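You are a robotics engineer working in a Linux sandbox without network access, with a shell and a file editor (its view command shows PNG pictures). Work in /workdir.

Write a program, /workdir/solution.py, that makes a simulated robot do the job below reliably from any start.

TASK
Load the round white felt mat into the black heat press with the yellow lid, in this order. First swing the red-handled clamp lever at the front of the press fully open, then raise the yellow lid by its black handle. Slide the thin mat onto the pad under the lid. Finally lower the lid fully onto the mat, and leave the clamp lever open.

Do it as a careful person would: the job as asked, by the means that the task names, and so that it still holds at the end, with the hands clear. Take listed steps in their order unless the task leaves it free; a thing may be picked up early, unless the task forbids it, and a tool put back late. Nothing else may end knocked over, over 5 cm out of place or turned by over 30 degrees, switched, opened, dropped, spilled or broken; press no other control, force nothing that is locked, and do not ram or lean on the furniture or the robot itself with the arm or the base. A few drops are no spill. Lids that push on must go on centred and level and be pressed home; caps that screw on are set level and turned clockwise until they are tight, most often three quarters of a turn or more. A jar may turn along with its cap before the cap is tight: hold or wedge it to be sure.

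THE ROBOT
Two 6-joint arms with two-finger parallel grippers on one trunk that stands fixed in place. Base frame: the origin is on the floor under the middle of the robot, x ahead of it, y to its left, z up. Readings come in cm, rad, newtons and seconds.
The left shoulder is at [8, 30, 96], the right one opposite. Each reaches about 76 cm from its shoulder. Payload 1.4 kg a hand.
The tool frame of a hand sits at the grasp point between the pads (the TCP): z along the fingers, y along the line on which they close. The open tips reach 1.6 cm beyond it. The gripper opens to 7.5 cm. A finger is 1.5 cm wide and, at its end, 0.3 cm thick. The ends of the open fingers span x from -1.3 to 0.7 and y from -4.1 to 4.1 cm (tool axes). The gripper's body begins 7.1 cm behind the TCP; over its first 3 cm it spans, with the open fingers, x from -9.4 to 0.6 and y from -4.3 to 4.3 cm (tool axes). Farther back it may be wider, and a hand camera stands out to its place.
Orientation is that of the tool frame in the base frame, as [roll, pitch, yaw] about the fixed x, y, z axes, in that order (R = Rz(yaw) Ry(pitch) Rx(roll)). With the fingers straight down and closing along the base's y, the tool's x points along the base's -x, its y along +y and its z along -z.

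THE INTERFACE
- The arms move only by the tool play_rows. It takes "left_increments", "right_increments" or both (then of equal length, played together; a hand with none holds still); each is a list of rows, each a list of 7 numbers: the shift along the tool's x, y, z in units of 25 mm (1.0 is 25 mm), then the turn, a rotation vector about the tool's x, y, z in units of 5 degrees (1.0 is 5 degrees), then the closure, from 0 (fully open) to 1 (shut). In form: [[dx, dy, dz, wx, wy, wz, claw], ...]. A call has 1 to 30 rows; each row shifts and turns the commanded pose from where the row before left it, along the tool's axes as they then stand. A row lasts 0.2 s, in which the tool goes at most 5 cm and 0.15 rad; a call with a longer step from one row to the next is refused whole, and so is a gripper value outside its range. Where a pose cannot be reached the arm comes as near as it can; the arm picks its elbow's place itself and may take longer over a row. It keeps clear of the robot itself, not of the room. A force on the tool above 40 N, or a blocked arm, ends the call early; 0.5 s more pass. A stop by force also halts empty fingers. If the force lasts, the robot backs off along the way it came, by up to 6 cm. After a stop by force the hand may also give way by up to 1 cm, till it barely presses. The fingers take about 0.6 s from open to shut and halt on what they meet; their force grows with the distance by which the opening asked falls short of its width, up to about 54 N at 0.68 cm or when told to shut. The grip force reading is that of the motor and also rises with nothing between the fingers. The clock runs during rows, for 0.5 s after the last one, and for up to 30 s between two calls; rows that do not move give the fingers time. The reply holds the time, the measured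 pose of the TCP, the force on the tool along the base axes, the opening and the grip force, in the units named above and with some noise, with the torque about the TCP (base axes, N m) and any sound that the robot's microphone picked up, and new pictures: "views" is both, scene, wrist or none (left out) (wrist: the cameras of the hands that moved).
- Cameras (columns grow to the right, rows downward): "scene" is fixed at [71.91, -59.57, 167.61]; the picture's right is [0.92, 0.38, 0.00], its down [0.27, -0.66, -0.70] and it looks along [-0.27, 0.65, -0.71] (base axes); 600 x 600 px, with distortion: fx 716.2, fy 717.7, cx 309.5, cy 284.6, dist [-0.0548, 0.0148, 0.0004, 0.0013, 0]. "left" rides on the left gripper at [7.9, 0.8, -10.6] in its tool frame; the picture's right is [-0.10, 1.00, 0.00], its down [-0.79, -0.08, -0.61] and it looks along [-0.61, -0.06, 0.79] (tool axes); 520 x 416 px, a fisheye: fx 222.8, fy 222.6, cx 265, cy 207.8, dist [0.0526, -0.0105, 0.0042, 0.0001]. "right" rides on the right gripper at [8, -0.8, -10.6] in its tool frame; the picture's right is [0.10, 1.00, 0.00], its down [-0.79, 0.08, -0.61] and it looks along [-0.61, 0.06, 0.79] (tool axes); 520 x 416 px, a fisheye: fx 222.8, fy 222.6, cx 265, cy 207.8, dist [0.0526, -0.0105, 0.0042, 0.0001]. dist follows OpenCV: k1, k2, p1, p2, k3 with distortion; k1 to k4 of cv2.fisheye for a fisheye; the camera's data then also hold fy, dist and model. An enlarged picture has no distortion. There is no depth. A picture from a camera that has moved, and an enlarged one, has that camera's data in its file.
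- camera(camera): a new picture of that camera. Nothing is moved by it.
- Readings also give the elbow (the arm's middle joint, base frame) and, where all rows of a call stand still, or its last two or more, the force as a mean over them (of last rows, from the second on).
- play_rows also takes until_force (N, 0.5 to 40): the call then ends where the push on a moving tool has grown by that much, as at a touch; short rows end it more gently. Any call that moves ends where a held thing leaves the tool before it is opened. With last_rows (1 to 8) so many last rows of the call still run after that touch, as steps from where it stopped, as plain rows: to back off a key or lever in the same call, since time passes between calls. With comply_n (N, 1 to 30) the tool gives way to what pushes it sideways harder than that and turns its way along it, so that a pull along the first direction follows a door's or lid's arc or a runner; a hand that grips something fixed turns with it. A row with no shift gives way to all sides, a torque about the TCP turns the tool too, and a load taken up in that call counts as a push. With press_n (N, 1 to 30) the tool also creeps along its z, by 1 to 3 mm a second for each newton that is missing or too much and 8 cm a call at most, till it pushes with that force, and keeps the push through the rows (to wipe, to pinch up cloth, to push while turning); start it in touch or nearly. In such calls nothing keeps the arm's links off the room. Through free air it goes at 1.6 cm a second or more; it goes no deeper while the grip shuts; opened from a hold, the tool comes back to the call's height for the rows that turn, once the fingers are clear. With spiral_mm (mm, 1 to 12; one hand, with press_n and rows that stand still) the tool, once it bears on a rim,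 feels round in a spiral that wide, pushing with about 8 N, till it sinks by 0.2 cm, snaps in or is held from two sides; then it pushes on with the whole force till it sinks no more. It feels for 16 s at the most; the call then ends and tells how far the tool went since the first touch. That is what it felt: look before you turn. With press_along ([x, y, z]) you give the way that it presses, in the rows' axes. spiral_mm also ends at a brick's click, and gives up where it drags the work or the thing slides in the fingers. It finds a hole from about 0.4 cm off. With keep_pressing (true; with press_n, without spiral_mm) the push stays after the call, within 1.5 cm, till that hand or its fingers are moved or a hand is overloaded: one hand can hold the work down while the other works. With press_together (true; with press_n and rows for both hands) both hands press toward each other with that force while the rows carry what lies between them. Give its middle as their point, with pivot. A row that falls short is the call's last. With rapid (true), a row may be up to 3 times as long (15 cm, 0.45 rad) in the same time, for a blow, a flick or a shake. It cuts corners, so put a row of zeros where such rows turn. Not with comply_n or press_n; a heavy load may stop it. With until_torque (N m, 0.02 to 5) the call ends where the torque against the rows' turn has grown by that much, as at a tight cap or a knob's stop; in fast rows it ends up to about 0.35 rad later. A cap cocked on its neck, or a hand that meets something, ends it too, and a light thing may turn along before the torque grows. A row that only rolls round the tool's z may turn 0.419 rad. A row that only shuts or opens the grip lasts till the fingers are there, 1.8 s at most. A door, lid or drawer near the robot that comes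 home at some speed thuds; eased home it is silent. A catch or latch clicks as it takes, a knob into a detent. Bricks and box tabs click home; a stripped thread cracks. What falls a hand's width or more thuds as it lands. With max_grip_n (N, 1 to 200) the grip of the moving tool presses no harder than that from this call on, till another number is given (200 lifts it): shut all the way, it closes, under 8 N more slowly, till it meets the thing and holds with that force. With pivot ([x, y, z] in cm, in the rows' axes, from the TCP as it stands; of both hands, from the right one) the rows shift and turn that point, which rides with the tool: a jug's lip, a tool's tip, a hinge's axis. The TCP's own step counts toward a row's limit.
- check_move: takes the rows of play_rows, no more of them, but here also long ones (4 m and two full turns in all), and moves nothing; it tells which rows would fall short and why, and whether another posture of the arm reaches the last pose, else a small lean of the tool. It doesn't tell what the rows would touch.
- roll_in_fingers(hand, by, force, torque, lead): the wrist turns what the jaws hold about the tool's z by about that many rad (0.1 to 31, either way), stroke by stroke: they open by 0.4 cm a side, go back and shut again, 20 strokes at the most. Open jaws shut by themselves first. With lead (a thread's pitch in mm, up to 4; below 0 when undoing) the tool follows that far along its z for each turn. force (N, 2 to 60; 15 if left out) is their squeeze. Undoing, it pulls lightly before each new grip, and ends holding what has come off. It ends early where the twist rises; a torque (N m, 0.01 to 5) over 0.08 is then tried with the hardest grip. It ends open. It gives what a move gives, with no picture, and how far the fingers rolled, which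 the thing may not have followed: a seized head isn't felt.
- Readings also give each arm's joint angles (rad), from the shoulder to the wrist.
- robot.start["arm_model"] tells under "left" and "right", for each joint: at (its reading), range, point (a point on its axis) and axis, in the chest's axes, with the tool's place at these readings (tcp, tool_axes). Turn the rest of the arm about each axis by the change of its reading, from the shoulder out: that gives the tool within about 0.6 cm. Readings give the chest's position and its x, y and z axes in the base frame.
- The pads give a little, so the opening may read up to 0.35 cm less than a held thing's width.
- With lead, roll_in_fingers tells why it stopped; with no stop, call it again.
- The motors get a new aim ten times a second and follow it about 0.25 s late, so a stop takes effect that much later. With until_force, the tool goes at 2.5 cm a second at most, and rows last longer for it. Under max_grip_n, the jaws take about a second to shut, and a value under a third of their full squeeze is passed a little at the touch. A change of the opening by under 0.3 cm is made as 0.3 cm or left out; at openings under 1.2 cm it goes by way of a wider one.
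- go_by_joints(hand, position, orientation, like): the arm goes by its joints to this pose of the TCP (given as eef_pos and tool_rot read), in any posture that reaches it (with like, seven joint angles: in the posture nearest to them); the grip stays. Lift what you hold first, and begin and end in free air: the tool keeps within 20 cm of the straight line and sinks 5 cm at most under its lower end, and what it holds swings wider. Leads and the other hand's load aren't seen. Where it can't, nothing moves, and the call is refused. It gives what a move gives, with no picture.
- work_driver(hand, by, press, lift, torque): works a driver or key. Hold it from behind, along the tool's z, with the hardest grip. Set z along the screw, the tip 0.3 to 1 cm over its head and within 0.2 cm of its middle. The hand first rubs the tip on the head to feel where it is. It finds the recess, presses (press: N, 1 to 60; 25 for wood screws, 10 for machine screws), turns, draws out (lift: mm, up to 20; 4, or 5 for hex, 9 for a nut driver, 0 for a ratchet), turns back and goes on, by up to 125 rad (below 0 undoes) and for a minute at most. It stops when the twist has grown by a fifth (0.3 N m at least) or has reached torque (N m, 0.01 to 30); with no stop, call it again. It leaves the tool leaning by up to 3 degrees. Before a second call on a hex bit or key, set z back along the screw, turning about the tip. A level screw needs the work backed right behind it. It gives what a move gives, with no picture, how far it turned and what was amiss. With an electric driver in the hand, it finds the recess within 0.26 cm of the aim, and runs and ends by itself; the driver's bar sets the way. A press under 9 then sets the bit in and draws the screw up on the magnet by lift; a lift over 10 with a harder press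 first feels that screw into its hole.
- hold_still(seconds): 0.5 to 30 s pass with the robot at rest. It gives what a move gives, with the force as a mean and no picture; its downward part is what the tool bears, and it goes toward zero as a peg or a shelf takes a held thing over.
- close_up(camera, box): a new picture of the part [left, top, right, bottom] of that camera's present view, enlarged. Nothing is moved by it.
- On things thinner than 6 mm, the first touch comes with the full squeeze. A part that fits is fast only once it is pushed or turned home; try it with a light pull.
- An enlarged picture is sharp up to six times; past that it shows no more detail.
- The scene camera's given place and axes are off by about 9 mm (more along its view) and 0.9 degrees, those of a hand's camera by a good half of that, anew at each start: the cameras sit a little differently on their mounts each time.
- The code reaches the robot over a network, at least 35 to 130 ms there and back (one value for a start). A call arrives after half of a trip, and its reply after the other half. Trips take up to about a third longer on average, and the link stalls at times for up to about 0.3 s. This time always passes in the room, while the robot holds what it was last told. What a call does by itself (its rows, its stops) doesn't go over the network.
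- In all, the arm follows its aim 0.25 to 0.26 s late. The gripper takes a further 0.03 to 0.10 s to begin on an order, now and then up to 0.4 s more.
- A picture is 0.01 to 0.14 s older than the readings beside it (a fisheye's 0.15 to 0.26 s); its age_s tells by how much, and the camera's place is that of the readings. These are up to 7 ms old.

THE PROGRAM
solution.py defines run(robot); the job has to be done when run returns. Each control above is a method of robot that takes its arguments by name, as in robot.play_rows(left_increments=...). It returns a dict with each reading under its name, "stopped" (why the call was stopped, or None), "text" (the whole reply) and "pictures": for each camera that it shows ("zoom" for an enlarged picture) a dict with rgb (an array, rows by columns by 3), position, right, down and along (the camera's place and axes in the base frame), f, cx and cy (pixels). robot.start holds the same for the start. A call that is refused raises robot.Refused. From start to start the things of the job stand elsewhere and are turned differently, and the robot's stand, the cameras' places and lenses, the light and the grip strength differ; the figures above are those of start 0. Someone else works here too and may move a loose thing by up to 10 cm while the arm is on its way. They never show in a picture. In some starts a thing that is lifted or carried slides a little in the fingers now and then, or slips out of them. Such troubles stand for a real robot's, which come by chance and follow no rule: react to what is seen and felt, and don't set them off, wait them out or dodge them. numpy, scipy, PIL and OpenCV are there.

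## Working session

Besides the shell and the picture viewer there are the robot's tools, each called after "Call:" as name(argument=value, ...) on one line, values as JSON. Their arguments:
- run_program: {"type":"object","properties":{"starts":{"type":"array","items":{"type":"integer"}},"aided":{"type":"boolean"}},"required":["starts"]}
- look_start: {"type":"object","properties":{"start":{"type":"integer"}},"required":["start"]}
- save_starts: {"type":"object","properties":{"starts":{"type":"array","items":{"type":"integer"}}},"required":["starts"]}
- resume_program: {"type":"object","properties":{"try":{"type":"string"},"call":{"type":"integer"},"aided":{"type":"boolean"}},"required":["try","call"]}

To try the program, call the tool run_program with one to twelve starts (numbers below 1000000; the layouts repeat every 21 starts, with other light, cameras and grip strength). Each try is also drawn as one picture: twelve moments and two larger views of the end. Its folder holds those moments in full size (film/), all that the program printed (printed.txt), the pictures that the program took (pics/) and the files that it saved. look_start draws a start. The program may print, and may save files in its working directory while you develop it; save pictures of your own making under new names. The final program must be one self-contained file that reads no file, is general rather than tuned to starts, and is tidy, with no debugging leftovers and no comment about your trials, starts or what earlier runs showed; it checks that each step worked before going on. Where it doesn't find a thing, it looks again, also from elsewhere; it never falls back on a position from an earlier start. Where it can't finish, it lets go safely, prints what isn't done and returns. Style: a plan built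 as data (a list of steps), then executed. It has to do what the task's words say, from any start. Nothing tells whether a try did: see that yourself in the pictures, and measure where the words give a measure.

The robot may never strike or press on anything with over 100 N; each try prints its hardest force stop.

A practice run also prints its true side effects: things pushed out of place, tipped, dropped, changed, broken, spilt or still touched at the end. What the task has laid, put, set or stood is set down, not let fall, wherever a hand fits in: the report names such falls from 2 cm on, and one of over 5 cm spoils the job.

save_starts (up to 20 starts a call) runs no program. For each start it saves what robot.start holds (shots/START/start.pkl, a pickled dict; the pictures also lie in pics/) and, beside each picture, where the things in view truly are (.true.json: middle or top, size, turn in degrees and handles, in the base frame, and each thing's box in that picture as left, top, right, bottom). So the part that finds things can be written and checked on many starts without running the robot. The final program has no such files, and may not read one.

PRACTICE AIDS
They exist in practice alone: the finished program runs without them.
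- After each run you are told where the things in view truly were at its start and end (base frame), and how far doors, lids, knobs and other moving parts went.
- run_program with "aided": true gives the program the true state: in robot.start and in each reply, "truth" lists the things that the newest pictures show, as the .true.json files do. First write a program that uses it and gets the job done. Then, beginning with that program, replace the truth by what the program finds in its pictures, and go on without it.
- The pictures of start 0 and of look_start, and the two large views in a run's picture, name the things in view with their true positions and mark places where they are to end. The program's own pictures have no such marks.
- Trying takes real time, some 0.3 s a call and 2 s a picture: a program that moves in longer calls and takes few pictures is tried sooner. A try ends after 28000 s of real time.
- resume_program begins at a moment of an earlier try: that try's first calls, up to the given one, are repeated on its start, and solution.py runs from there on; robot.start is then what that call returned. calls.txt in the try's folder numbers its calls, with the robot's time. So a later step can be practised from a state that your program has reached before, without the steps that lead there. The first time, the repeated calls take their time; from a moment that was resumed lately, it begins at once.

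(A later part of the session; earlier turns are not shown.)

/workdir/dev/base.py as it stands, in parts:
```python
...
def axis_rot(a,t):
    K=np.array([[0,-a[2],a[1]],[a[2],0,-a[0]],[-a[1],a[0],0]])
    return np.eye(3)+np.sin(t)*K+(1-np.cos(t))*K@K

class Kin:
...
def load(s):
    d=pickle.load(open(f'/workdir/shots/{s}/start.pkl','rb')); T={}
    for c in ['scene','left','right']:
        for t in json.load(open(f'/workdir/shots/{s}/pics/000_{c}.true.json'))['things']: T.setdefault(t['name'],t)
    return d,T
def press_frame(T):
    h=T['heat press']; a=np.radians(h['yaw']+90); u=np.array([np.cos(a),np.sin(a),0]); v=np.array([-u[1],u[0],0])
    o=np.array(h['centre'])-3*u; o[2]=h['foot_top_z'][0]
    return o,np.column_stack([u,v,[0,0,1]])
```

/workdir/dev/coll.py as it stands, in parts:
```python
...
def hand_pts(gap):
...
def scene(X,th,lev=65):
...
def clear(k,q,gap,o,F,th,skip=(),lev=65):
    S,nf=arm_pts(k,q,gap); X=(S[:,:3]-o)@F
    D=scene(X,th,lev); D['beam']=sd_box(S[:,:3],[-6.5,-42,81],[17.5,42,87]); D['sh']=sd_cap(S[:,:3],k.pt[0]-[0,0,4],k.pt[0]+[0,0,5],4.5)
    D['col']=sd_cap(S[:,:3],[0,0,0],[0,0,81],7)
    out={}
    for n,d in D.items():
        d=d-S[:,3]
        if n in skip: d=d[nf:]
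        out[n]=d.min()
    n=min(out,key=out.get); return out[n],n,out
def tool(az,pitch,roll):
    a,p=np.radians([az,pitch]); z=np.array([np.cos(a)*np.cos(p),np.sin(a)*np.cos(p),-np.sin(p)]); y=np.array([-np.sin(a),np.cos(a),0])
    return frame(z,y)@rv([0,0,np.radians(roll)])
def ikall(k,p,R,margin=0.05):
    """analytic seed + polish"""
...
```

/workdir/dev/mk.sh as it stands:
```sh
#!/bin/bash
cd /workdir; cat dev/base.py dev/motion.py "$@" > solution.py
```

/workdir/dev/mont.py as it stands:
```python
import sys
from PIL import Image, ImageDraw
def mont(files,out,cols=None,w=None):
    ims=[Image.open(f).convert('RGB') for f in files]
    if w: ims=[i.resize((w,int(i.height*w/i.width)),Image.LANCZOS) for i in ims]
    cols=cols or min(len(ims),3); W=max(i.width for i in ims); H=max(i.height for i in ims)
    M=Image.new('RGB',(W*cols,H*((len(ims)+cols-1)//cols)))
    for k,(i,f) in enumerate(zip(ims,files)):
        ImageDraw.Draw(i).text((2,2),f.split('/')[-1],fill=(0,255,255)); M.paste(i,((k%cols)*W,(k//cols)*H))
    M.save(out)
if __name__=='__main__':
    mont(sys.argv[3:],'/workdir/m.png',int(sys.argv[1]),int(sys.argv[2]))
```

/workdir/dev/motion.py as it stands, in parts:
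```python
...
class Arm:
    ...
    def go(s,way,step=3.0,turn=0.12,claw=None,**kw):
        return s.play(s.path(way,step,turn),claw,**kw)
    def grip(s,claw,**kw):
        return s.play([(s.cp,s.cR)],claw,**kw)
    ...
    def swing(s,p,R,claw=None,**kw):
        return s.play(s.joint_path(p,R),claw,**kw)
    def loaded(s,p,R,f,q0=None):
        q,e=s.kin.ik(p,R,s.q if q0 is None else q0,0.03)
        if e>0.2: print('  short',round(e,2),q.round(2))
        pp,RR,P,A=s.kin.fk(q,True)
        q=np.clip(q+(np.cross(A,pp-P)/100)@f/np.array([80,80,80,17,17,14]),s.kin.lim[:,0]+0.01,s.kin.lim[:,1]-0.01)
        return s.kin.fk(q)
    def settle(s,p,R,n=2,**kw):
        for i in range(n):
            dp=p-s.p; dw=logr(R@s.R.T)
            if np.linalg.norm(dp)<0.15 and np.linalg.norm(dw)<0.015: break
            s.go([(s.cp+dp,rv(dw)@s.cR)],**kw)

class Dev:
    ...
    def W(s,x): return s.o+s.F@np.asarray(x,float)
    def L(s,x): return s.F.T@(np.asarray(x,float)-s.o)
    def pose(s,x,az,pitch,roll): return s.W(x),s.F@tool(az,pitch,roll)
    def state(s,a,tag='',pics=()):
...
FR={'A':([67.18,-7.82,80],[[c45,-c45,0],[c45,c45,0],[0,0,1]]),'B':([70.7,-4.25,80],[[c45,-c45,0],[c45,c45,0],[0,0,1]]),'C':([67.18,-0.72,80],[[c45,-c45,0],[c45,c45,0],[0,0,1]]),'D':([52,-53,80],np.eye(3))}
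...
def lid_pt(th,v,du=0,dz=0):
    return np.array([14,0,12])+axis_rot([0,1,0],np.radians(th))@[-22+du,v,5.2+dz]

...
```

```bash
cd /workdir/dev; sed -i 's/\[-6.5,-42,81\],\[17.5,42,87\]/[-8,-42.5,80],[16,42.5,86]/' coll.py; cat > s_pick4.py <<'E'
from coll import *
import itertools,sys
np.set_printoptions(precision=2,suppress=True,linewidth=160)
RM=8.7
def pinch_pos(Rl,c,b,d=2.8):
    """TCP such that the upper tip meets the mat d inside the rim just as the lower face meets the rim"""
    n=Rl[:,1]*np.sign(Rl[2,1]); h=np.array([np.cos(b),np.sin(b),0])
    tip=c-(RM-d)*h+[0,0,0.15]
    rim=c+RM*np.array([[np.cos(t),np.sin(t),0] for t in np.linspace(0,2*np.pi,180)])-[0,0,0.15]
    loc=(rim-tip)@Rl+[0,0,1.6]
    inside=(loc[:,0]<0.6)&(loc[:,2]<1.6)&(loc[:,0]>-0.8-(1.6-loc[:,2])*0.7)
    if not inside.any(): return None
    g=max(0.3,-((rim-tip)@n)[inside].min())
    return tip-1.6*Rl[:,2]-n*g/2,g
if __name__=='__main__':
  d,T=load(int(sys.argv[1])); o,F=press_frame(T); k=Kin(d,'right')
  res=[]
  for v,az,roll,dr,pitch,b in itertools.product((22,27,32),range(-90,91,15),(90,-90),(-30,-20,-10,0,10,20,30),(5,10,15,20,25,30,35,40),(-20,0,20)):
    Rl=tool(az,pitch,roll+dr); R=F@Rl
    n_=Rl[:,1]*np.sign(Rl[2,1]); tilt=np.degrees(np.arccos(n_[2]))
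    if tilt>45 or n_[0]<-0.05 or b*az<0: continue
    c=np.array([-18.0,v,0.15]); s=pinch_pos(Rl,c,np.radians(b),2.5)
    if s is None: continue
    p,g=s
    q=ikall(k,o+F@p,R,0.1)
    if q is None: continue
    gap=g+2.2
    cl,n,al=clear(k,q,gap,o,F,55,skip=('table',))
    H,nf=hand_pts(gap); X=H[:nf,:3]@Rl.T+p; low=(H[:nf,1]*Rl[2,1])<0
    t=scene(X,0)['table']; 
    if t[low].min()<cl: cl,n=t[low].min(),'lowfinger'
    if t[~low].min()<0.6: continue
    res.append((round(cl,1),n,v,az,roll+dr,pitch,round(tilt),b,n_[:2],round(g,1),p,q))
  res.sort(key=lambda r:-r[0])
  for lo in range(5,45,5):
    print('tilt',lo)
    for r in [r for r in res if lo<=r[6]<lo+5][:5]: print('   ',*r)
E
time python3 s_pick4.py 2
```

```text
tilt 5
    -0.8 table 22 -75 90 5 5 -20 [ 0.02 -0.08] 0.6 [-24.25  25.69   0.12] [ 0.93  1.12  2.12  1.33  2.47 -1.68]
    -0.8 table 27 75 -90 5 5 20 [0.02 0.08] 0.6 [-24.25  23.31   0.12] [-0.83  1.1   2.22  1.23  0.58  1.71]
    -0.8 table 32 75 -90 5 5 20 [0.02 0.08] 0.6 [-24.25  28.31   0.12] [-0.63  1.08  2.37  1.02  0.37  1.79]
    -0.9 table 22 -75 90 5 5 0 [ 0.02 -0.08] 0.7 [-24.62  23.57   0.07] [ 0.88  1.11  2.2   1.25  2.52 -1.69]
    -0.9 table 22 75 -90 5 5 0 [0.02 0.08] 0.7 [-24.62  20.43   0.07] [-0.94  1.12  2.14  1.32  0.68  1.68]
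tilt 10
    0.1 table 22 -75 90 10 10 -20 [ 0.04 -0.17] 1.0 [-24.26  25.72   0.1 ] [ 0.92  1.02  2.18  1.23  2.46 -1.79]
    -0.0 lever 27 75 -90 10 10 20 [0.04 0.17] 1.0 [-24.26  23.28   0.1 ] [-0.83  0.99  2.29  1.11  0.59  1.84]
    -0.1 table 22 -90 90 10 10 0 [ 0.   -0.17] 1.4 [-24.2   23.7   -0.13] [ 0.78  1.06  2.06  1.35  2.35 -1.75]
    -0.1 table 27 90 -90 10 10 0 [0.   0.17] 1.4 [-24.2   25.3   -0.13] [-0.68  1.03  2.16  1.25  0.7   1.78]
    -0.2 beam 22 -75 90 10 10 0 [ 0.04 -0.17] 1.2 [-24.63  23.62  -0.  ] [ 0.87  1.01  2.27  1.14  2.51 -1.81]
tilt 15
    0.9 table 22 -90 90 15 15 -20 [ 0.   -0.26] 1.5 [-23.83  25.86  -0.01] [ 0.82  0.99  2.03  1.34  2.29 -1.81]
    0.7 table 22 -90 90 15 15 0 [ 0.   -0.26] 2.0 [-24.2   23.8   -0.25] [ 0.77  0.97  2.11  1.26  2.34 -1.83]
    0.6 lever 27 90 -90 15 15 0 [0.   0.26] 2.0 [-24.2   25.2   -0.25] [-0.67  0.94  2.21  1.15  0.71  1.88]
    0.1 beam 22 -75 90 15 15 -20 [ 0.07 -0.25] 1.3 [-24.27  25.77   0.09] [ 0.91  0.92  2.24  1.13  2.45 -1.9 ]
    0.1 beam 27 -75 90 15 15 -20 [ 0.07 -0.25] 1.3 [-24.27  30.77   0.09] [ 1.03  0.98  2.04  1.32  2.34 -1.83]
tilt 20
    1.5 lowfinger 27 -90 90 20 20 0 [ 0.   -0.34] 2.5 [-24.2   28.94  -0.34] [ 0.89  0.96  1.98  1.34  2.2  -1.84]
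    1.3 table 22 -90 90 20 20 0 [ 0.   -0.34] 2.5 [-24.2   23.94  -0.34] [ 0.76  0.89  2.17  1.17  2.32 -1.92]
    1.1 table 22 -90 90 20 20 -20 [ 0.   -0.34] 1.9 [-23.83  25.95  -0.04] [ 0.81  0.9   2.09  1.25  2.28 -1.89]
    0.1 beam 27 -75 90 20 20 -20 [ 0.09 -0.33] 1.6 [-24.29  30.84   0.1 ] [ 1.02  0.89  2.1   1.23  2.32 -1.92]
    -0.3 beam 27 -75 90 20 20 0 [ 0.09 -0.33] 2.0 [-24.68  28.79  -0.1 ] [ 0.99  0.87  2.19  1.15  2.35 -1.94]
tilt 25
    1.5 lowfinger 27 -90 90 25 25 0 [ 0.   -0.42] 3.1 [-24.2   29.1   -0.41] [ 0.88  0.88  2.03  1.26  2.18 -1.91]
    1.1 table 22 -90 90 25 25 -20 [ 0.   -0.42] 2.2 [-23.83  26.04  -0.04] [ 0.79  0.82  2.14  1.17  2.26 -1.96]
    1.1 lowfinger 27 -90 90 25 25 -20 [ 0.   -0.42] 2.2 [-23.83  31.04  -0.04] [ 0.92  0.9   1.95  1.33  2.16 -1.89]
    -0.1 beam 32 -75 90 25 25 -20 [ 0.11 -0.41] 1.9 [-24.31  35.91   0.12] [ 1.1   0.89  1.93  1.32  2.23 -1.94]
    -0.5 beam 32 -75 90 25 25 0 [ 0.11 -0.41] 2.4 [-24.71  33.89  -0.12] [ 1.08  0.86  2.03  1.25  2.24 -1.95]
tilt 30
    1.5 lowfinger 32 -90 90 30 30 0 [ 0.  -0.5] 3.6 [-24.2   34.27  -0.44] [ 0.97  0.89  1.88  1.34  2.08 -1.9 ]
    1.1 lowfinger 27 -90 90 30 30 -20 [ 0.  -0.5] 2.6 [-23.83  31.15  -0.02] [ 0.9   0.82  2.    1.26  2.14 -1.95]
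    0.5 beam 27 -75 100 30 31 -20 [-0.04 -0.52] 2.4 [-24.14  31.07   0.1 ] [ 0.99  0.75  2.18  1.07  2.27 -1.9 ]
    0.5 beam 32 -75 100 30 31 -20 [-0.04 -0.52] 2.4 [-24.14  36.07   0.1 ] [ 1.08  0.85  1.96  1.24  2.2  -1.83]
    0.1 beam 27 -75 100 30 31 0 [-0.04 -0.52] 3.1 [-24.5   29.14  -0.22] [ 0.96  0.73  2.27  0.99  2.3  -1.93]
tilt 35
    1.5 lowfinger 32 -90 90 35 35 0 [ 0.   -0.57] 4.0 [-24.2   34.47  -0.43] [ 0.96  0.81  1.93  1.26  2.06 -1.95]
    1.1 lowfinger 32 -90 90 35 35 -20 [ 0.   -0.57] 2.9 [-23.83  36.27   0.02] [ 0.99  0.84  1.84  1.33  2.04 -1.93]
    0.9 beam 22 45 120 25 38 20 [ 0.61 -0.09] 1.6 [-25.35  18.93   0.34] [-0.98  0.67  2.46  0.41  0.48  0.08]
    0.6 beam 22 45 120 25 38 0 [ 0.61 -0.09] 1.7 [-25.74  21.05   0.32] [-0.94  0.64  2.57  0.25  0.46  0.17]
    0.6 beam 32 -75 100 35 36 -20 [-0.02 -0.59] 2.8 [-24.14  36.2    0.1 ] [ 1.07  0.77  2.01  1.16  2.17 -1.9 ]
tilt 40
    2.0 beam 22 -45 -110 40 44 -20 [ 0.67 -0.19] 2.0 [-25.35  25.17   0.63] [ 0.82  0.34  2.64  0.19  2.44 -0.3 ]
    2.0 beam 27 -45 -110 40 44 -20 [ 0.67 -0.19] 2.0 [-25.35  30.17   0.63] [ 0.96  0.46  2.43  0.45  2.43 -0.08]
    2.0 beam 27 45 110 40 44 20 [0.67 0.19] 2.0 [-25.35  23.83   0.63] [-0.7   0.28  2.77 -0.01  0.7   0.48]
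    2.0 beam 32 -45 -110 40 44 -20 [ 0.67 -0.19] 2.0 [-25.35  35.17   0.63] [1.06 0.58 2.2  0.67 2.4  0.06]
    1.8 beam 22 -45 -110 40 44 0 [ 0.67 -0.19] 2.1 [-25.77  23.06   0.57] [ 0.76  0.3   2.74  0.07  2.44 -0.4 ]
real	0m14.375s
user	0m14.512s
sys	0m0.036s
```

```bash
cd /workdir; cat > dev/e7.py <<'E'
RM=8.7
def pinch_pos(Rl,c,b,d=2.8):
    n=Rl[:,1]*np.sign(Rl[2,1]); h=np.array([np.cos(b),np.sin(b),0])
    tip=c-(RM-d)*h+[0,0,0.15]
    rim=c+RM*np.array([[np.cos(t),np.sin(t),0] for t in np.linspace(0,2*np.pi,180)])-[0,0,0.15]
    loc=(rim-tip)@Rl+[0,0,1.6]
    inside=(loc[:,0]<0.6)&(loc[:,2]<1.6)&(loc[:,0]>-0.8-(1.6-loc[:,2])*0.7)
    g=max(0.3,-((rim-tip)@n)[inside].min())
    return tip-1.6*Rl[:,2]-n*g/2,g
def run(robot):
    D=Dev(robot,*FR['D']); D.showmat=True; a=Arm(robot,'right'); st=lambda t,p=():D.state(a,t,p)
    st('s',['scene'])
    c=D.L(D.T['felt slipmat']['centre']); O=(-50,40,-110); Rl=tool(*O)
    p,g=pinch_pos(Rl,c,np.radians(-20),3.3); print(p,g)
    P=D.pose(p-3*Rl[:,2]+[0,0,2],*O); a.go([D.pose(p+[0,0,9],*O),P],claw=1-(g+2.6)/7.5); a.settle(*P); st('pre',['scene','right'])
    P=D.pose(p,*O); a.go([P],step=1); a.settle(*P); st('at',['scene','right'])
    robot.close_up(camera='scene',box=[230,180,410,360])
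    a.grip(1,max_grip_n=12); st('shut',['scene','right'])
    robot.close_up(camera='scene',box=[230,180,410,360])
    for i in range(4):
        a.go([(a.cp+D.F@[0.7*(i+1),0,3],a.cR)],step=1); st('up',['scene','right'])
    a.grip(1,max_grip_n=200); st('firm',['scene','right'])
E
dev/mk.sh dev/e7.py
```

```text
(no output)
```

Call:
resume_program(try="016_start9", call=19, aided=true)

```text
start 9: the program ran to its end; ended at 40 s after 30 calls; force stops 0; side effects: slipmat tipped; slipmat is still touched; picture: runs/018_start9/film.png
truly, at the start (base frame, cm): heat press clamp lever middle [37.6, -53.0, 95.8], turned to -0.0 degrees (shut 0.0, open 65.0); heat press lid middle [51.9, -53.0, 89.9], turned to -0.0 degrees (shut 0.0, open 65.0); felt slipmat middle [49.1, -27.2, 80.1], turned 89.0 degrees; heat press pad top [52.0, -53.0, 87.2], turned -90.0 degrees; heat press switch middle [36.8, -62.5, 83.1], turned to -18.0 degrees (shut -18.0, open 18.0); heat press temperature knob middle [37.0, -57.5, 83.7], turned to -0.0 degrees (shut -135.0, open 135.0); sprung clamp tongue middle [39.5, -53.0, 90.0], slid to 0.22 (shut 0.0, open 0.5); sponge middle [32.0, 54.8, 92.6]; side plate middle [54.0, 57.8, 92.0], turned 90.0 degrees; heat press middle [55.0, -53.0, 88.0], turned -90.0 degrees; board wiper middle [48.0, -10.0, 81.5], turned 90.0 degrees; top tea unit drawer middle [54.9, 67.5, 78.7], slid to 0.0 (shut 0.0, open 47.5); side plate middle [75.0, 57.8, 92.0], turned 90.0 degrees; slice of bread middle [75.1, 57.8, 92.3]
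truly, at the end (base frame, cm): heat press clamp lever middle [37.6, -53.0, 95.8], turned to -0.0 degrees (shut 0.0, open 65.0); heat press lid middle [51.9, -53.0, 89.9], turned to -0.0 degrees (shut 0.0, open 65.0); felt slipmat middle [39.7, -25.7, 86.1], turned 80.0 degrees; heat press pad top [52.0, -53.0, 87.2], turned -90.0 degrees; board wiper middle [48.0, -10.0, 81.5], turned 90.0 degrees; sponge middle [32.0, 54.8, 92.6]; sprung clamp tongue middle [39.5, -53.0, 90.0], slid to 0.22 (shut 0.0, open 0.5); desk fan speed dial middle [63.5, -23.0, 84.7], turned to 0.0 degrees (shut 0.0, open 120.0); side plate middle [54.0, 57.8, 92.0], turned 90.0 degrees; heat press temperature knob middle [37.0, -57.5, 83.7], turned to -0.0 degrees (shut -135.0, open 135.0); desk fan vanes middle [66.3, -23.0, 106.5], turned to 0.0 degrees (shut 0.0, open 180.0); desk fan middle [70.5, -23.0, 99.9], turned -90.0 degrees; heat press middle [55.0, -53.0, 88.0], turned -90.0 degrees; heat press switch middle [36.8, -62.5, 83.1], turned to -18.0 degrees (shut -18.0, open 18.0); top tea unit drawer middle [54.9, 67.5, 78.7], slid to 0.0 (shut 0.0, open 47.5); side plate middle [75.0, 57.8, 92.0], turned 90.0 degrees
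truly, parts that move: heat press clamp lever turns from 0 (shut) to 65 (open) degrees: -0 at the start, -0 to -0 on the way, -0 at the end; heat press lid turns from 0 (shut) to 65 (open) degrees: -0 at the start, -0 to -0 on the way, -0 at the end; heat press switch turns from -18 (shut) to 18 (open) degrees: -18 at the start, -18 to -18 on the way, -18 at the end; heat press temperature knob turns from -135 (shut) to 135 (open) degrees: -0 at the start, -0 to -0 on the way, -0 at the end; sprung clamp tongue slides from 0 (shut) to 5 (open) mm: 2.2 at the start, 2.2 to 2.2 on the way, 2.2 at the end; top tea unit drawer slides from 0 (shut) to 475 (open) mm: 0 at the start, 0 to 0 on the way, 0 at the end; desk fan speed dial turns from 0 (shut) to 120 (open) degrees: 0 at the start, 0 to 0 on the way, 0 at the end; desk fan vanes turns from 0 (shut) to 180 (open) degrees: 0 at the start, 0 to 0 on the way, 0 at the end
s: t=23.6 p=[-22.24  27.91  11.87] cmd=[-22.24  27.91  11.87] dR=[0. 0. 0.] gap=3.36 f=[-1.2 -2.8 -1.1] q=[ 0.72  0.18  2.13  1.01  2.33 -0.15] | lever=-0.0 lid=-0.0 mat=[-17.8  26.6   0.1] tilt=0 size=[17.4, 17.4, 0.3] 
[-24.48  29.69   0.38] 2.50027439353901
pre: t=26.6 p=[-26.01  31.53   4.21] cmd=[-26.25  31.67   3.96] dR=[-1.4  0.1  0.8] gap=5.15 f=[ 0.2 -0.7  0.5] q=[0.99 0.41 2.29 0.78 2.4  0.08] | lever=-0.0 lid=-0.0 mat=[-17.8  26.6   0.1] tilt=0 size=[17.4, 17.4, 0.3] 
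at: t=29.0 p=[-24.41  29.62   0.41] cmd=[-24.49  29.62   0.12] dR=[-0.3  0.6  0.8] gap=5.15 f=[0.8 1.4 2. ] q=[ 0.89  0.5   2.37  0.5   2.42 -0.06] | lever=-0.0 lid=-0.0 mat=[-17.8  26.6   0.1] tilt=0 size=[17.4, 17.4, 0.3] 
shut: t=31.8 p=[-24.21  29.31   1.22] cmd=[-24.49  29.62   0.12] dR=[-3.  -0.5  1.6] gap=2.16 f=[-1.   0.7  2.1] q=[ 0.9   0.5   2.36  0.53  2.47 -0.05] | lever=-0.0 lid=-0.0 mat=[-17.5  26.4   0.1] tilt=0 size=[17.4, 17.4, 0.3] 
up: t=33.4 p=[-23.59  29.09   3.51] cmd=[-23.79  29.62   3.12] dR=[-2.4 -0.7  0.9] gap=1.62 f=[-0.8  0.3 -1.4] q=[ 0.87  0.41  2.35  0.6   2.47 -0.08] | lever=-0.0 lid=-0.0 mat=[-16.8  26.1   1.4] tilt=8 size=[17.4, 17.4, 0.3] 
up: t=34.8 p=[-22.27  29.23   6.5 ] cmd=[-22.39  29.62   6.12] dR=[-2.3 -0.3  0.9] gap=1.09 f=[-0.5  2.5 -1. ] q=[ 0.83  0.33  2.29  0.7   2.47 -0.14] | lever=-0.0 lid=-0.0 mat=[-15.7  26.2   3. ] tilt=19 size=[17.4, 17.4, 0.3] 
up: t=36.3 p=[-20.4   29.09   9.65] cmd=[-20.29  29.62   9.12] dR=[-3.5  0.1  0.8] gap=0.56 f=[-1.8  0.3 -0.4] q=[ 0.78  0.28  2.2   0.8   2.48 -0.22] | lever=-0.0 lid=-0.0 mat=[-14.5  26.2   4.6] tilt=31 size=[17.4, 17.4, 0.3] 
up: t=38.5 p=[-17.35  29.6   12.3 ] cmd=[-17.49  29.62  12.12] dR=[-1.6 -0.   0.6] gap=0.28 f=[-0.9 -0.5 -1.4] q=[ 0.72  0.26  2.08  0.84  2.47 -0.32] | lever=-0.0 lid=-0.0 mat=[-12.2  27.2   6.2] tilt=42 size=[17.4, 17.4, 0.3] 
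firm: t=39.9 p=[-17.44  29.64  12.2 ] cmd=[-17.49  29.62  12.12] dR=[-1.2  0.4  0.6] gap=0.22 f=[-0.8 -0.2 -1.9] q=[ 0.72  0.26  2.08  0.84  2.46 -0.32] | lever=-0.0 lid=-0.0 mat=[-12.3  27.3   6.1] tilt=43 size=[17.4, 17.4, 0.3]
```

```bash
cd /workdir; ls runs/018_start9/pics/*.png | tr '\n' ' '; python3 dev/mont.py 4 480 $(ls runs/018_start9/pics/*{zoom,right}.png | sort | tail -10) $(ls runs/018_start9/pics/*scene.png | tail -2)
```

```text
runs/018_start9/pics/025_scene.png runs/018_start9/pics/029_scene.png runs/018_start9/pics/030_right.png runs/018_start9/pics/033_scene.png runs/018_start9/pics/034_right.png runs/018_start9/pics/035_zoom.png runs/018_start9/pics/037_scene.png runs/018_start9/pics/038_right.png runs/018_start9/pics/039_zoom.png runs/018_start9/pics/041_scene.png runs/018_start9/pics/042_right.png runs/018_start9/pics/044_scene.png runs/018_start9/pics/045_right.png runs/018_start9/pics/047_scene.png runs/018_start9/pics/048_right.png runs/018_start9/pics/050_scene.png runs/018_start9/pics/051_right.png runs/018_start9/pics/053_scene.png runs/018_start9/pics/054_right.png 
```

View /workdir/m.png

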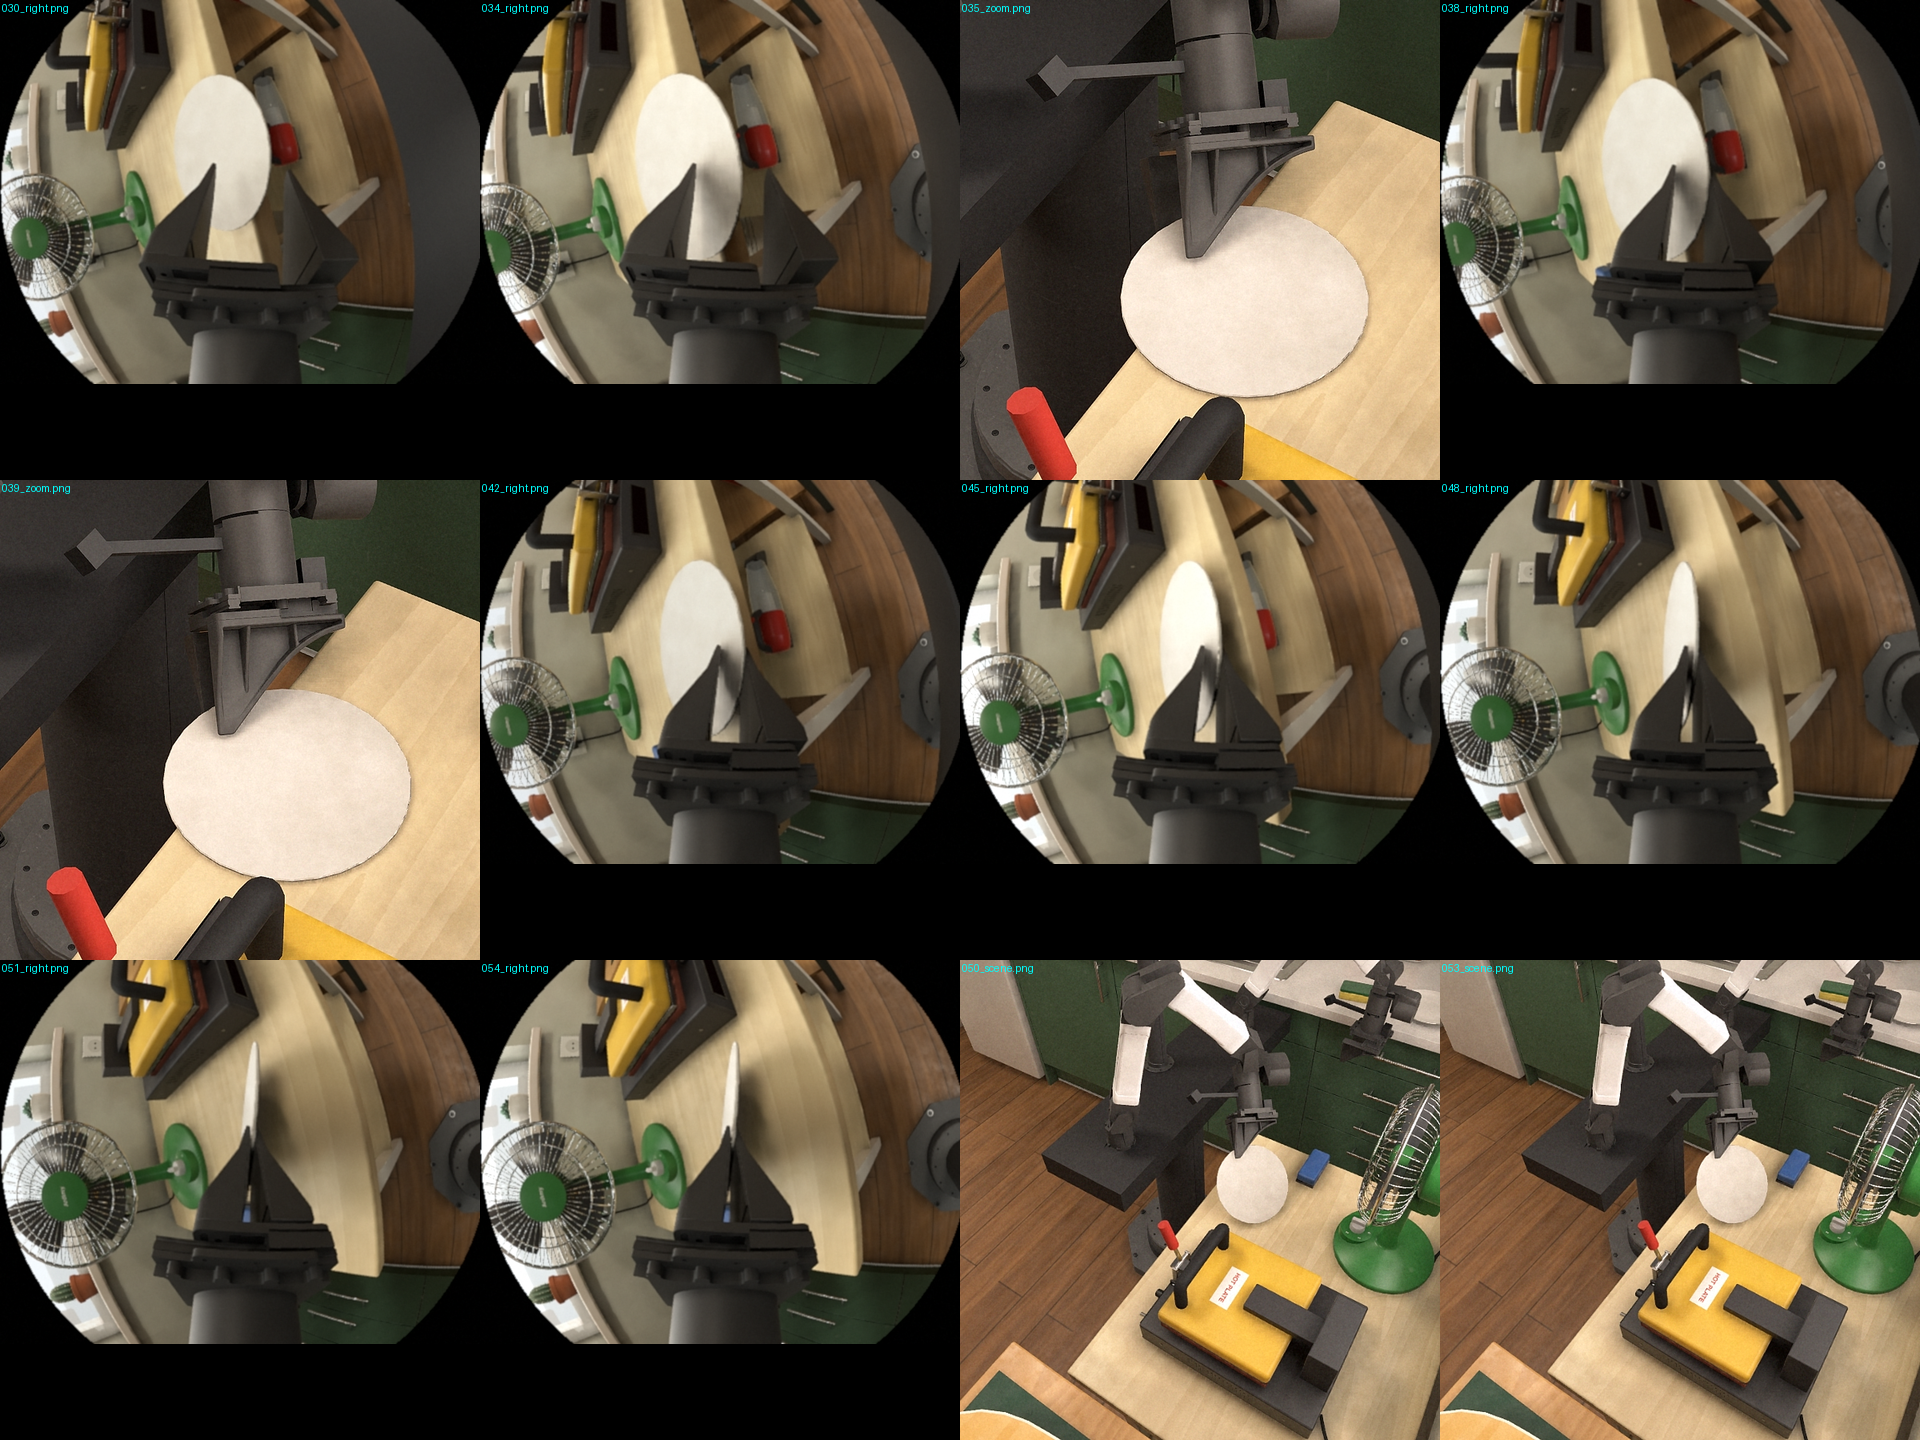

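```bash
cd /workdir; sed -n '/^def run/,$p' runs/010_start9/solution.py; cat runs/010_start9/printed.txt | cut -c1-230; sed -n '/^def run/,$p' runs/008_start9/solution.py; cat runs/011_start1/printed.txt | cut -c1-230;  sed -n '/^def run/,$p' runs/011_start1/solution.py
```

```text
def run(robot):
    D=Dev(robot,*FR['D']); a=Arm(robot,'right'); st=lambda t,p=():D.state(a,t,p)
    a.cp=D.W([-7.47,1.91,15.42]); a.claw=1
    def tang(th):
        t=np.radians(th+13.3); return D.F@[np.sin(t),0,np.cos(t)]
    for f,n in ((30,10),(32,10),(34,10),(35.5,10),(37,10),(-10,10),(-20,10)):
        P=(a.p.copy(),a.R.copy()); th=D.T.get('heat press lid',{}).get('now',0)
        way=a.path([a.loaded(*P,g*tang(th)) for g in np.linspace(0,f,9)[1:]],step=4)
        way+= [way[-1]]*n
        a.play(way); st('f%d'%f,['scene']); print(a.last['right_torque'],a.last.get('sound'))
        if not a.last['stopped']: a.go([(a.p,a.R)])
    print(a.last['text'][-500:])
f30: t=32.4 p=[-7.1   1.8  16.76] cmd=[-1.45  0.69 32.5 ] dR=[10.7 28.5 -1.8] gap=2.07 f=[ -7.5   2.6 -31.1] q=[-0.58  0.27  1.65  0.69  1.57  0.98] | lever=65.0 lid=1.0 mat=[-2.9 25.8  0.1] tilt=0 size=[17.4, 17.4, 0.3] 
[0.2, 0.0, 0.74] None
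f32: t=38.4 p=[-6.91  1.84 17.57] cmd=[-1.14  0.98 34.24] dR=[11.4 30.5 -2.2] gap=2.07 f=[ -4.5   0.6 -31. ] q=[-0.58  0.28  1.6   0.73  1.58  0.98] | lever=65.0 lid=3.0 mat=[-2.9 25.8  0.1] tilt=0 size=[17.4, 17.4, 0.3] 
[0.2, 0.06, 0.66] None
STOPPED stopped in row 10 (right hand): the force on the tool passed its limit at 40 N (the readings are from after the stop); the commanded pose is now the measured one
f34: t=42.6 p=[-6.98  1.76 18.  ] cmd=[-6.98  1.76 18.  ] dR=[0. 0. 0.] gap=2.1 f=[-10.9   4.  -38.1] q=[-0.58  0.29  1.56  0.79  1.58  0.98] | lever=65.0 lid=5.5 mat=[-2.9 25.8  0.1] tilt=0 size=[17.4, 17.4, 0.3] 
[0.15, 0.23, -0.13] None
STOPPED stopped in row 18 (right hand): the arm was blocked; the commanded pose is now the measured one
f35: t=47.3 p=[-6.89  1.84 18.19] cmd=[-6.89  1.84 18.19] dR=[0. 0. 0.] gap=2.07 f=[ -5.3  -1.9 -33.6] q=[-0.57  0.29  1.55  0.79  1.59  0.98] | lever=65.0 lid=6.0 mat=[-2.9 25.8  0.1] tilt=0 size=[17.4, 17.4, 0.3] 
[0.13, -0.18, -0.08] None
STOPPED stopped in row 11 (right hand): the arm was blocked; the commanded pose is now the measured one
f37: t=50.0 p=[-6.61  1.85 18.95] cmd=[-6.61  1.85 18.95] dR=[0. 0. 0.] gap=2.1 f=[ -7.3  -0.3 -37.3] q=[-0.56  0.29  1.52  0.81  1.6   0.99] | lever=65.0 lid=8.0 mat=[-2.9 25.8  0.1] tilt=0 size=[17.4, 17.4, 0.3] 
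[0.13, -0.24, -0.12] None
f-10: t=54.3 p=[-7.06  1.81 17.76] cmd=[-9.96  2.81 14.52] dR=[-3.6 -8.7  0.1] gap=2.07 f=[-0.9  0.1  2.9] q=[-0.57  0.3   1.54  0.81  1.6   0.98] | lever=65.0 lid=5.4 mat=[-2.9 25.8  0.1] tilt=0 size=[17.4, 17.4, 0.3] 
[-0.02, -0.61, 0.07] None
f-20: t=59.5 p=[-8.04  1.77 15.46] cmd=[-13.85   4.18  10.12] dR=[ -7. -16.  -0.] gap=2.07 f=[ 5.6 -2.5 11.6] q=[-0.58  0.34  1.57  0.82  1.61  0.96] | lever=65.0 lid=-0.0 mat=[-2.9 25.8  0.1] tilt=0 size=[17.4, 17.4, 0.3] 
[0.03, 0.14, 0.03] None
ight_eef_pos: [44.35, -51.21, 95.81]
right_tool_rot: [2.801, 0.276, 1.557]
right_force: [1.5, -1.5, -2.6]
right_torque: [0.1, -0.3, 0.04]
right_finger_gap: 2.07
right_gripper_force: 50.4
right_joint angles: [-0.572, 0.337, 0.0, 1.557, 0.813, 1.611, 0.956]
right_elbow: [15.02, -35.8, 120.9]
right joints allow a turn about the tool's z of: [1.047, -3.142]
chest position: [-0.02, -0.01, 96.0]
chest axes: [[1.0, 0.0, 0.0], [0.0, 1.0, 0.0001], [0.0, -0.0001, 1.0]]
stops so far: 3, the hardest at 40 N
def run(robot):
    D=Dev(robot); a=Arm(robot,'right'); st=lambda t,p=():D.state(a,t,p)
    do_lever(D,a)
    def lp(th,pitch,v=2,back=0):
        R=D.F@axis_rot([0,1,0],np.radians(pitch))@tool(-15,0,90)
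        return D.W(lid_pt(th,v,0,-0.5))-back*R[:,2],R
    def tang(th):
        t=np.radians(th+13.3); return D.F@[np.sin(t),0,np.cos(t)]
    a.go([(a.cp+D.F@[0,0,10],a.cR)],claw=0.2)
    P=lp(0,65,back=6); a.swing(*P); a.settle(*P); st('pre',['right'])
    P=lp(0,65,back=-0.8); a.go([P],step=1.5); a.settle(*P); st('at',['right','scene'])
    a.grip(1,max_grip_n=200); st('grip')
    f0=0
    for f in (6,10,14,18,22,26,30,34):
        a.go([a.loaded(*P,g*tang(0)) for g in np.linspace(f0,f,8)[1:]],step=2); st('f%d'%f,['scene'])
        f0=0 if a.last['stopped'] else f
        if D.T['heat press lid']['now']>1: break
    print(a.last['text'])
STOPPED stopped in row 12 (right hand): the arm was blocked; the commanded pose is now the measure 12
f13: t=43.8 p=[-7.52  2.66 16.6 ] cmd=[-7.52  2.66 16.6 ] dR=[0. 0. 0.] gap=2.18 f=[  4.4  -3.4 -14.9] q=[ 0.25  0.72  1.81 -0.84  1.39  1.54] | lever=65.0 lid=-0.0  
  tau [ 0.8  -8.84 -5.17 -3.25 -0.62  0.63]
STOPPED stopped in row 12 (right hand): the arm was blocked; the commanded pose is now the measure 12
f16: t=47.4 p=[-7.5   2.64 16.62] cmd=[-7.5   2.64 16.62] dR=[0. 0. 0.] gap=2.18 f=[ -2.7   0.3 -17. ] q=[ 0.25  0.71  1.8  -0.82  1.39  1.53] | lever=65.0 lid=-0.0  
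  tau [  0.5  -10.06  -7.63  -3.95  -0.15   0.76]
STOPPED stopped in row 12 (right hand): the arm was blocked; the commanded pose is now the measure 12
f20: t=51.1 p=[-7.47  2.65 16.63] cmd=[-7.47  2.65 16.63] dR=[0. 0. 0.] gap=2.18 f=[ -4.    0.2 -20.2] q=[ 0.25  0.7   1.79 -0.77  1.4   1.51] | lever=65.0 lid=-0.0  
  tau [  0.88 -11.97  -9.26  -4.72  -0.26   0.91]
STOPPED stopped in row 12 (right hand): the arm was blocked; the commanded pose is now the measure 12
f25: t=54.8 p=[-7.53  2.61 16.65] cmd=[-7.53  2.61 16.65] dR=[0. 0. 0.] gap=2.18 f=[ -0.6  -1.1 -25.3] q=[ 0.26  0.68  1.79 -0.72  1.42  1.5 ] | lever=65.0 lid=-0.0  
  tau [  0.78 -15.01 -10.79  -5.76  -0.51   1.1 ]
STOPPED stopped in row 9 (right hand): the arm was blocked; the commanded pose is now the measured 12
f30: t=57.4 p=[-7.86  2.55 17.3 ] cmd=[-7.86  2.55 17.3 ] dR=[0. 0. 0.] gap=2.18 f=[ 29.3 -12.9 -10.9] q=[ 0.26  0.66  1.81 -0.74  1.45  1.5 ] | lever=65.0 lid=-0.0  
  tau [-0.07 -6.85  1.57 -1.21 -1.58  0.25]
STOPPED stopped in row 9 (right hand): the arm was blocked; the commanded pose is now the measured 12
f34: t=59.9 p=[-8.13  2.81 16.77] cmd=[-8.13  2.81 16.77] dR=[0. 0. 0.] gap=2.18 f=[-23.8  10.4   1. ] q=[ 0.27  0.64  1.81 -0.66  1.45  1.48] | lever=65.0 lid=-0.0  
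  tau [ 0.08  0.77 -4.87 -1.19  1.16  0.2 ]
def run(robot):
    D=Dev(robot,*FR['B']); a=Arm(robot,'right'); st=lambda t,p=():D.state(a,t,p)
    a.cp=D.W([-6.92,2.6,16.46]); a.claw=1
    def tang(th):
        t=np.radians(th+13.3); return D.F@[np.sin(t),0,np.cos(t)]
    for f,n in ((13,4),(16,4),(20,4),(25,4),(30,4),(34,4)):
        P=(a.p.copy(),a.R.copy()); th=D.T.get('heat press lid',{}).get('now',0)
        way=a.path([a.loaded(*P,g*tang(th)) for g in np.linspace(0,f,9)[1:]],step=4.5)
        way+= [way[-1]]*n
        a.play(way); st('f%d'%f,['scene'])
        pp,RR,Pj,A=a.kin.fk(a.q,True); print('  tau',-(np.cross(A,pp-Pj)/100)@a.f)
        if not a.last['stopped']: a.go([(a.p,a.R)])
```

```bash
cd /workdir; cat runs/008_start9/printed.txt | cut -c1-200 | sed -n 6,18p; cat runs/009_start9/printed.txt | cut -c1-200 | head; sed -n '/^def run/,$p' runs/009_start9/solution.py; cat runs/008_start9/calls.txt | tr '\n' ';'; cat dev/stiff.py | head -30
```

```text
pre: t=23.9 p=[-10.38   3.52  21.91] cmd=[-10.08   3.42  21.96] dR=[0.5 0.2 0.3] gap=6.02 f=[-0.4 -0.4  1. ] q=[-0.6   0.14  1.6   0.9   1.55  1.03] | lever=65.0 lid=-0.0 mat=[-2.9 25.8  0.1] tilt=0 s
at: t=27.0 p=[-7.66  1.85 15.7 ] cmd=[-7.47  1.91 15.42] dR=[ 0.3 -0.3  0.2] gap=6.02 f=[-3.9  1.6 -0.9] q=[-0.6   0.28  1.68  0.69  1.55  1.03] | lever=65.0 lid=-0.0 mat=[-2.9 25.8  0.1] tilt=0 size=
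grip: t=28.3 p=[-7.5   1.75 15.74] cmd=[-7.47  1.91 15.42] dR=[-1.5 -0.2  2.7] gap=2.07 f=[-1.2 -0.6  0.3] q=[-0.59  0.28  1.68  0.68  1.56  0.99] | lever=65.0 lid=-0.0 mat=[-2.9 25.8  0.1] tilt=0 siz
f6: t=30.2 p=[-7.5   1.66 15.91] cmd=[-6.02  1.26 18.93] dR=[0.7 6.  2.4] gap=2.07 f=[ -4.5   2.5 -10.2] q=[-0.59  0.27  1.67  0.68  1.56  0.99] | lever=65.0 lid=-0.0 mat=[-2.9 25.8  0.1] tilt=0 size=
f10: t=32.3 p=[-7.39  1.77 15.99] cmd=[-5.03  1.   21.02] dR=[1.9 9.8 2.3] gap=2.07 f=[ -3.9   1.5 -14.3] q=[-0.59  0.27  1.67  0.68  1.56  0.98] | lever=65.0 lid=0.0 mat=[-2.9 25.8  0.1] tilt=0 size=
f14: t=34.3 p=[-7.34  1.79 16.08] cmd=[-4.15  0.8  23.19] dR=[ 3.3 13.6  2. ] gap=2.07 f=[ -4.3   1.5 -17.6] q=[-0.59  0.27  1.67  0.68  1.56  0.98] | lever=65.0 lid=0.0 mat=[-2.9 25.8  0.1] tilt=0 si
f18: t=36.3 p=[-7.32  1.72 16.13] cmd=[-3.36  0.68 25.45] dR=[ 4.7 17.4  1.7] gap=2.07 f=[ -5.3   2.  -21.3] q=[-0.59  0.27  1.67  0.68  1.56  0.98] | lever=65.0 lid=0.0 mat=[-2.9 25.8  0.1] tilt=0 si
f22: t=38.4 p=[-7.27  1.83 16.29] cmd=[-2.69  0.64 27.79] dR=[ 6.  21.2  1.4] gap=2.07 f=[  3.   -3.4 -23.1] q=[-0.59  0.27  1.67  0.68  1.56  0.98] | lever=65.0 lid=0.1 mat=[-2.9 25.8  0.1] tilt=0 si
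f26: t=40.4 p=[-7.21  1.87 16.35] cmd=[-2.14  0.67 30.19] dR=[ 7.3 25.   0.9] gap=2.07 f=[ -4.7   0.2 -28.1] q=[-0.59  0.27  1.67  0.68  1.56  0.98] | lever=65.0 lid=0.2 mat=[-2.9 25.8  0.1] tilt=0 si
f30: t=42.4 p=[-7.11  1.88 16.62] cmd=[-1.71  0.79 32.65] dR=[ 8.6 28.8  0.4] gap=2.07 f=[ -6.4   1.9 -33.9] q=[-0.58  0.27  1.66  0.69  1.56  0.98] | lever=65.0 lid=0.6 mat=[-2.9 25.8  0.1] tilt=0 si
STOPPED stopped in row 7 (right hand): the arm was blocked; the commanded pose is now the measured one
f34: t=45.0 p=[-7.4   1.81 16.19] cmd=[-7.4   1.81 16.19] dR=[0. 0. 0.] gap=2.07 f=[-0.2  1.2 -5.9] q=[-0.58  0.28  1.66  0.7   1.57  0.98] | lever=65.0 lid=0.9 mat=[-2.9 25.8  0.1] tilt=0 size=[17.4,
time_s: 45.0
hold: t=47.0 p=[-7.08  1.87 16.73] cmd=[-7.14  1.89 16.62] dR=[0. 0. 0.] gap=2.07 f=[ -4.9   0.3 -31. ] q=[-0.58  0.27  1.65  0.69  1.56  0.98] | lever=65.0 lid=0.9 mat=[-2.9 25.8  0.1] tilt=0 size=[1
hold: t=51.6 p=[-7.08  1.86 16.81] cmd=[-7.14  1.89 16.62] dR=[0. 0. 0.] gap=2.07 f=[ -4.2   0.  -30.3] q=[-0.58  0.27  1.65  0.69  1.56  0.98] | lever=65.0 lid=1.1 mat=[-2.9 25.8  0.1] tilt=0 size=[1
hold: t=56.2 p=[-7.06  1.86 16.86] cmd=[-7.14  1.89 16.62] dR=[-0.  -0.1  0. ] gap=2.07 f=[ -3.6  -0.2 -29.6] q=[-0.58  0.27  1.65  0.69  1.56  0.98] | lever=65.0 lid=1.3 mat=[-2.9 25.8  0.1] tilt=0 s
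hold: t=60.8 p=[-7.06  1.87 16.94] cmd=[-7.14  1.89 16.62] dR=[-0.  -0.1  0. ] gap=2.07 f=[ -3.3  -0.4 -29. ] q=[-0.58  0.27  1.64  0.7   1.56  0.98] | lever=65.0 lid=1.5 mat=[-2.9 25.8  0.1] tilt=0 s
, 3.133]
left_force: [0.0, 0.1, 0.2]
left_mean force: [-0.07, -0.04, -0.11]
left_torque: [-0.01, 0.01, 0.01]
left_finger_gap: 7.5
left_gripper_force: 0.0
def run(robot):
    D=Dev(robot,*FR['D']); a=Arm(robot,'right'); st=lambda t,p=():D.state(a,t,p)
    for i in range(4):
        a.read(robot.hold_still(seconds=4)); st('hold',['scene'])
    print(a.last['text'][-700:])
    robot.close_up(camera='scene',box=[200,270,400,470])
    robot.close_up(camera='scene',box=[350,370,550,570])
    r=robot.play_rows(right_increments=[[0,0,0,0,0,0,0.2]]); a.read(r)
    for i in range(3):
        a.read(robot.hold_still(seconds=4)); st('rel',['scene'])
1 1.2 s play_rows;2 3.1 s play_rows;3 3.2 s camera;4 4.3 s play_rows;5 5.1 s play_rows;6 5.2 s camera;7 6.7 s play_rows;8 7.5 s play_rows;9 8.2 s play_rows;10 12.6 s play_rows;11 16.1 s play_rows;12 16.2 s camera;13 17.2 s play_rows;14 18.3 s play_rows;15 18.4 s camera;16 19.7 s play_rows;17 23.1 s play_rows;18 23.9 s play_rows;19 23.9 s camera;20 25.5 s play_rows;21 26.2 s play_rows;22 27.0 s play_rows;23 27.1 s camera;24 27.1 s camera;25 28.3 s play_rows;26 30.2 s play_rows;27 30.3 s camera;28 32.3 s play_rows;29 32.3 s camera;30 34.3 s play_rows;31 34.4 s camera;32 36.3 s play_rows;33 36.4 s camera;34 38.4 s play_rows;35 38.4 s camera;36 40.4 s play_rows;37 40.4 s camera;38 42.4 s play_rows;39 42.5 s camera;40 45.0 s play_rows;41 45.0 s camera;from base import *
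import re,glob
np.set_printoptions(precision=3,suppress=True,linewidth=160)
d,T=load(1); o,F=press_frame(T); k=Kin(d,'right')
for run in ('004_start1','005_start1','006_start1'):
  for l in open(f'/workdir/runs/{run}/printed.txt'):
    m=re.match(r'(\w+): t=.* p=\[(.*?)\] cmd=\[(.*?)\] dR=\[(.*?)\] gap=.* f=\[(.*?)\] q=\[(.*?)\]',l)
    if not m: continue
    p,c,dR,f,q=[np.array(m.group(i).split(),float) for i in range(2,7)]
    pp,R,P,A=k.fk(q,True)
    qc,e=k.ik(pp+F@(c-p),rv(F@np.radians(dR)).T@R,q)
    tau=-(np.cross(A,pp-P)/100)@(F@f)
    print(m.group(1),np.linalg.norm(pp-o-F@p).round(2),'dq',qc-q,'tau',tau.round(2))
```

```bash
cd /workdir; cat > dev/e8.py <<'E'
HINGE=np.array([14,0,12.])
def Ry(d): return axis_rot([0,1,0],np.radians(d))
def run(robot):
    D=Dev(robot,*FR['D']); a=Arm(robot,'right'); st=lambda t,p=():D.state(a,t,p)
    def lp(th,pitch,v=2,back=0,az=0):
        R=D.F@Ry(pitch)@tool(az,0,90)
        return D.W(lid_pt(th,v))-back*R[:,2],R
    def tang(th):
        t=np.radians(th+13.3); return D.F@[np.sin(t),0,np.cos(t)]
    a.go([(a.cp+D.F@[0,0,10],a.cR)],claw=0.2)
    th=0
    for p0,p1,th1,F in ((80,85,24,27),(55,65,46,24),(48,58,66,18)):
        P=lp(th,p0,back=6); a.swing(*P); a.settle(*P); st('pre')
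        P=lp(th,p0,back=-0.8); a.go([P],step=1.5); a.settle(*P); st('at',['scene'])
        a.grip(1,max_grip_n=200); st('grip')
        a.go([a.loaded(*P,g*tang(th)) for g in np.linspace(0,F,7)[1:]],step=3); st('load',['scene'])
        ths=np.linspace(th,th1,13)
        for i in range(1,13,2):
            a.go([a.loaded(*lp(t,p0+(p1-p0)*(t-th)/(th1-th),back=-0.8),F*tang(t)) for t in ths[i:i+2]],step=0.6); st('lift %.0f'%ths[i+1],['scene'])
            print('    F',np.linalg.norm(a.f).round(1),'tang',(a.f@tang(D.T['heat press lid']['now'])).round(1),'T',D.F.T@a.last['right_torque'])
            if a.last['stopped']: break
        stopped=a.last['stopped']
        a.go([(a.p,a.R)],step=3); st('relax',['scene'])
        a.grip(0.2); a.go([(a.p-6*a.R[:,2],a.R)]); st('off',['scene'])
        th=D.T['heat press lid']['now']
        if stopped: break
E
dev/mk.sh dev/e8.py; cd dev; python3 -c "
from coll import *
d,T=load(9); o,F=press_frame(T); k=Kin(d,'right')
Ry=lambda d: axis_rot([0,1,0],np.radians(d))
for th,p,b in ((0,80,6),(0,80,0),(24,85,0),(24,80,6),(24,55,6),(46,65,0),(46,65,6),(46,48,6),(66,58,0),(66,58,6)):
  R=Ry(p)@tool(0,0,90); x=np.array([14,0,12])+Ry(th)@[-22,2,5.2]-b*R[:,2]
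  q=ikall(k,o+F@x,F@R); print(th,p,b,q, q is not None and clear(k,q,6,o,F,th,skip=('bar',))[:2])
"
```

```text
0 80 6 None False
0 80 0 [-0.62583135  0.61797825  1.058183    1.3233815   1.46888303  0.95215935] (np.float64(3.760798927029013), 'lid')
24 85 0 None False
24 80 6 None False
24 55 6 [-0.71799643  0.39419867  0.99158883  1.27060886  1.18378087  0.94960192] (np.float64(5.830773421986735), 'tongue')
46 65 0 None False
46 65 6 None False
46 48 6 None False
66 58 0 None False
66 58 6 None False
```

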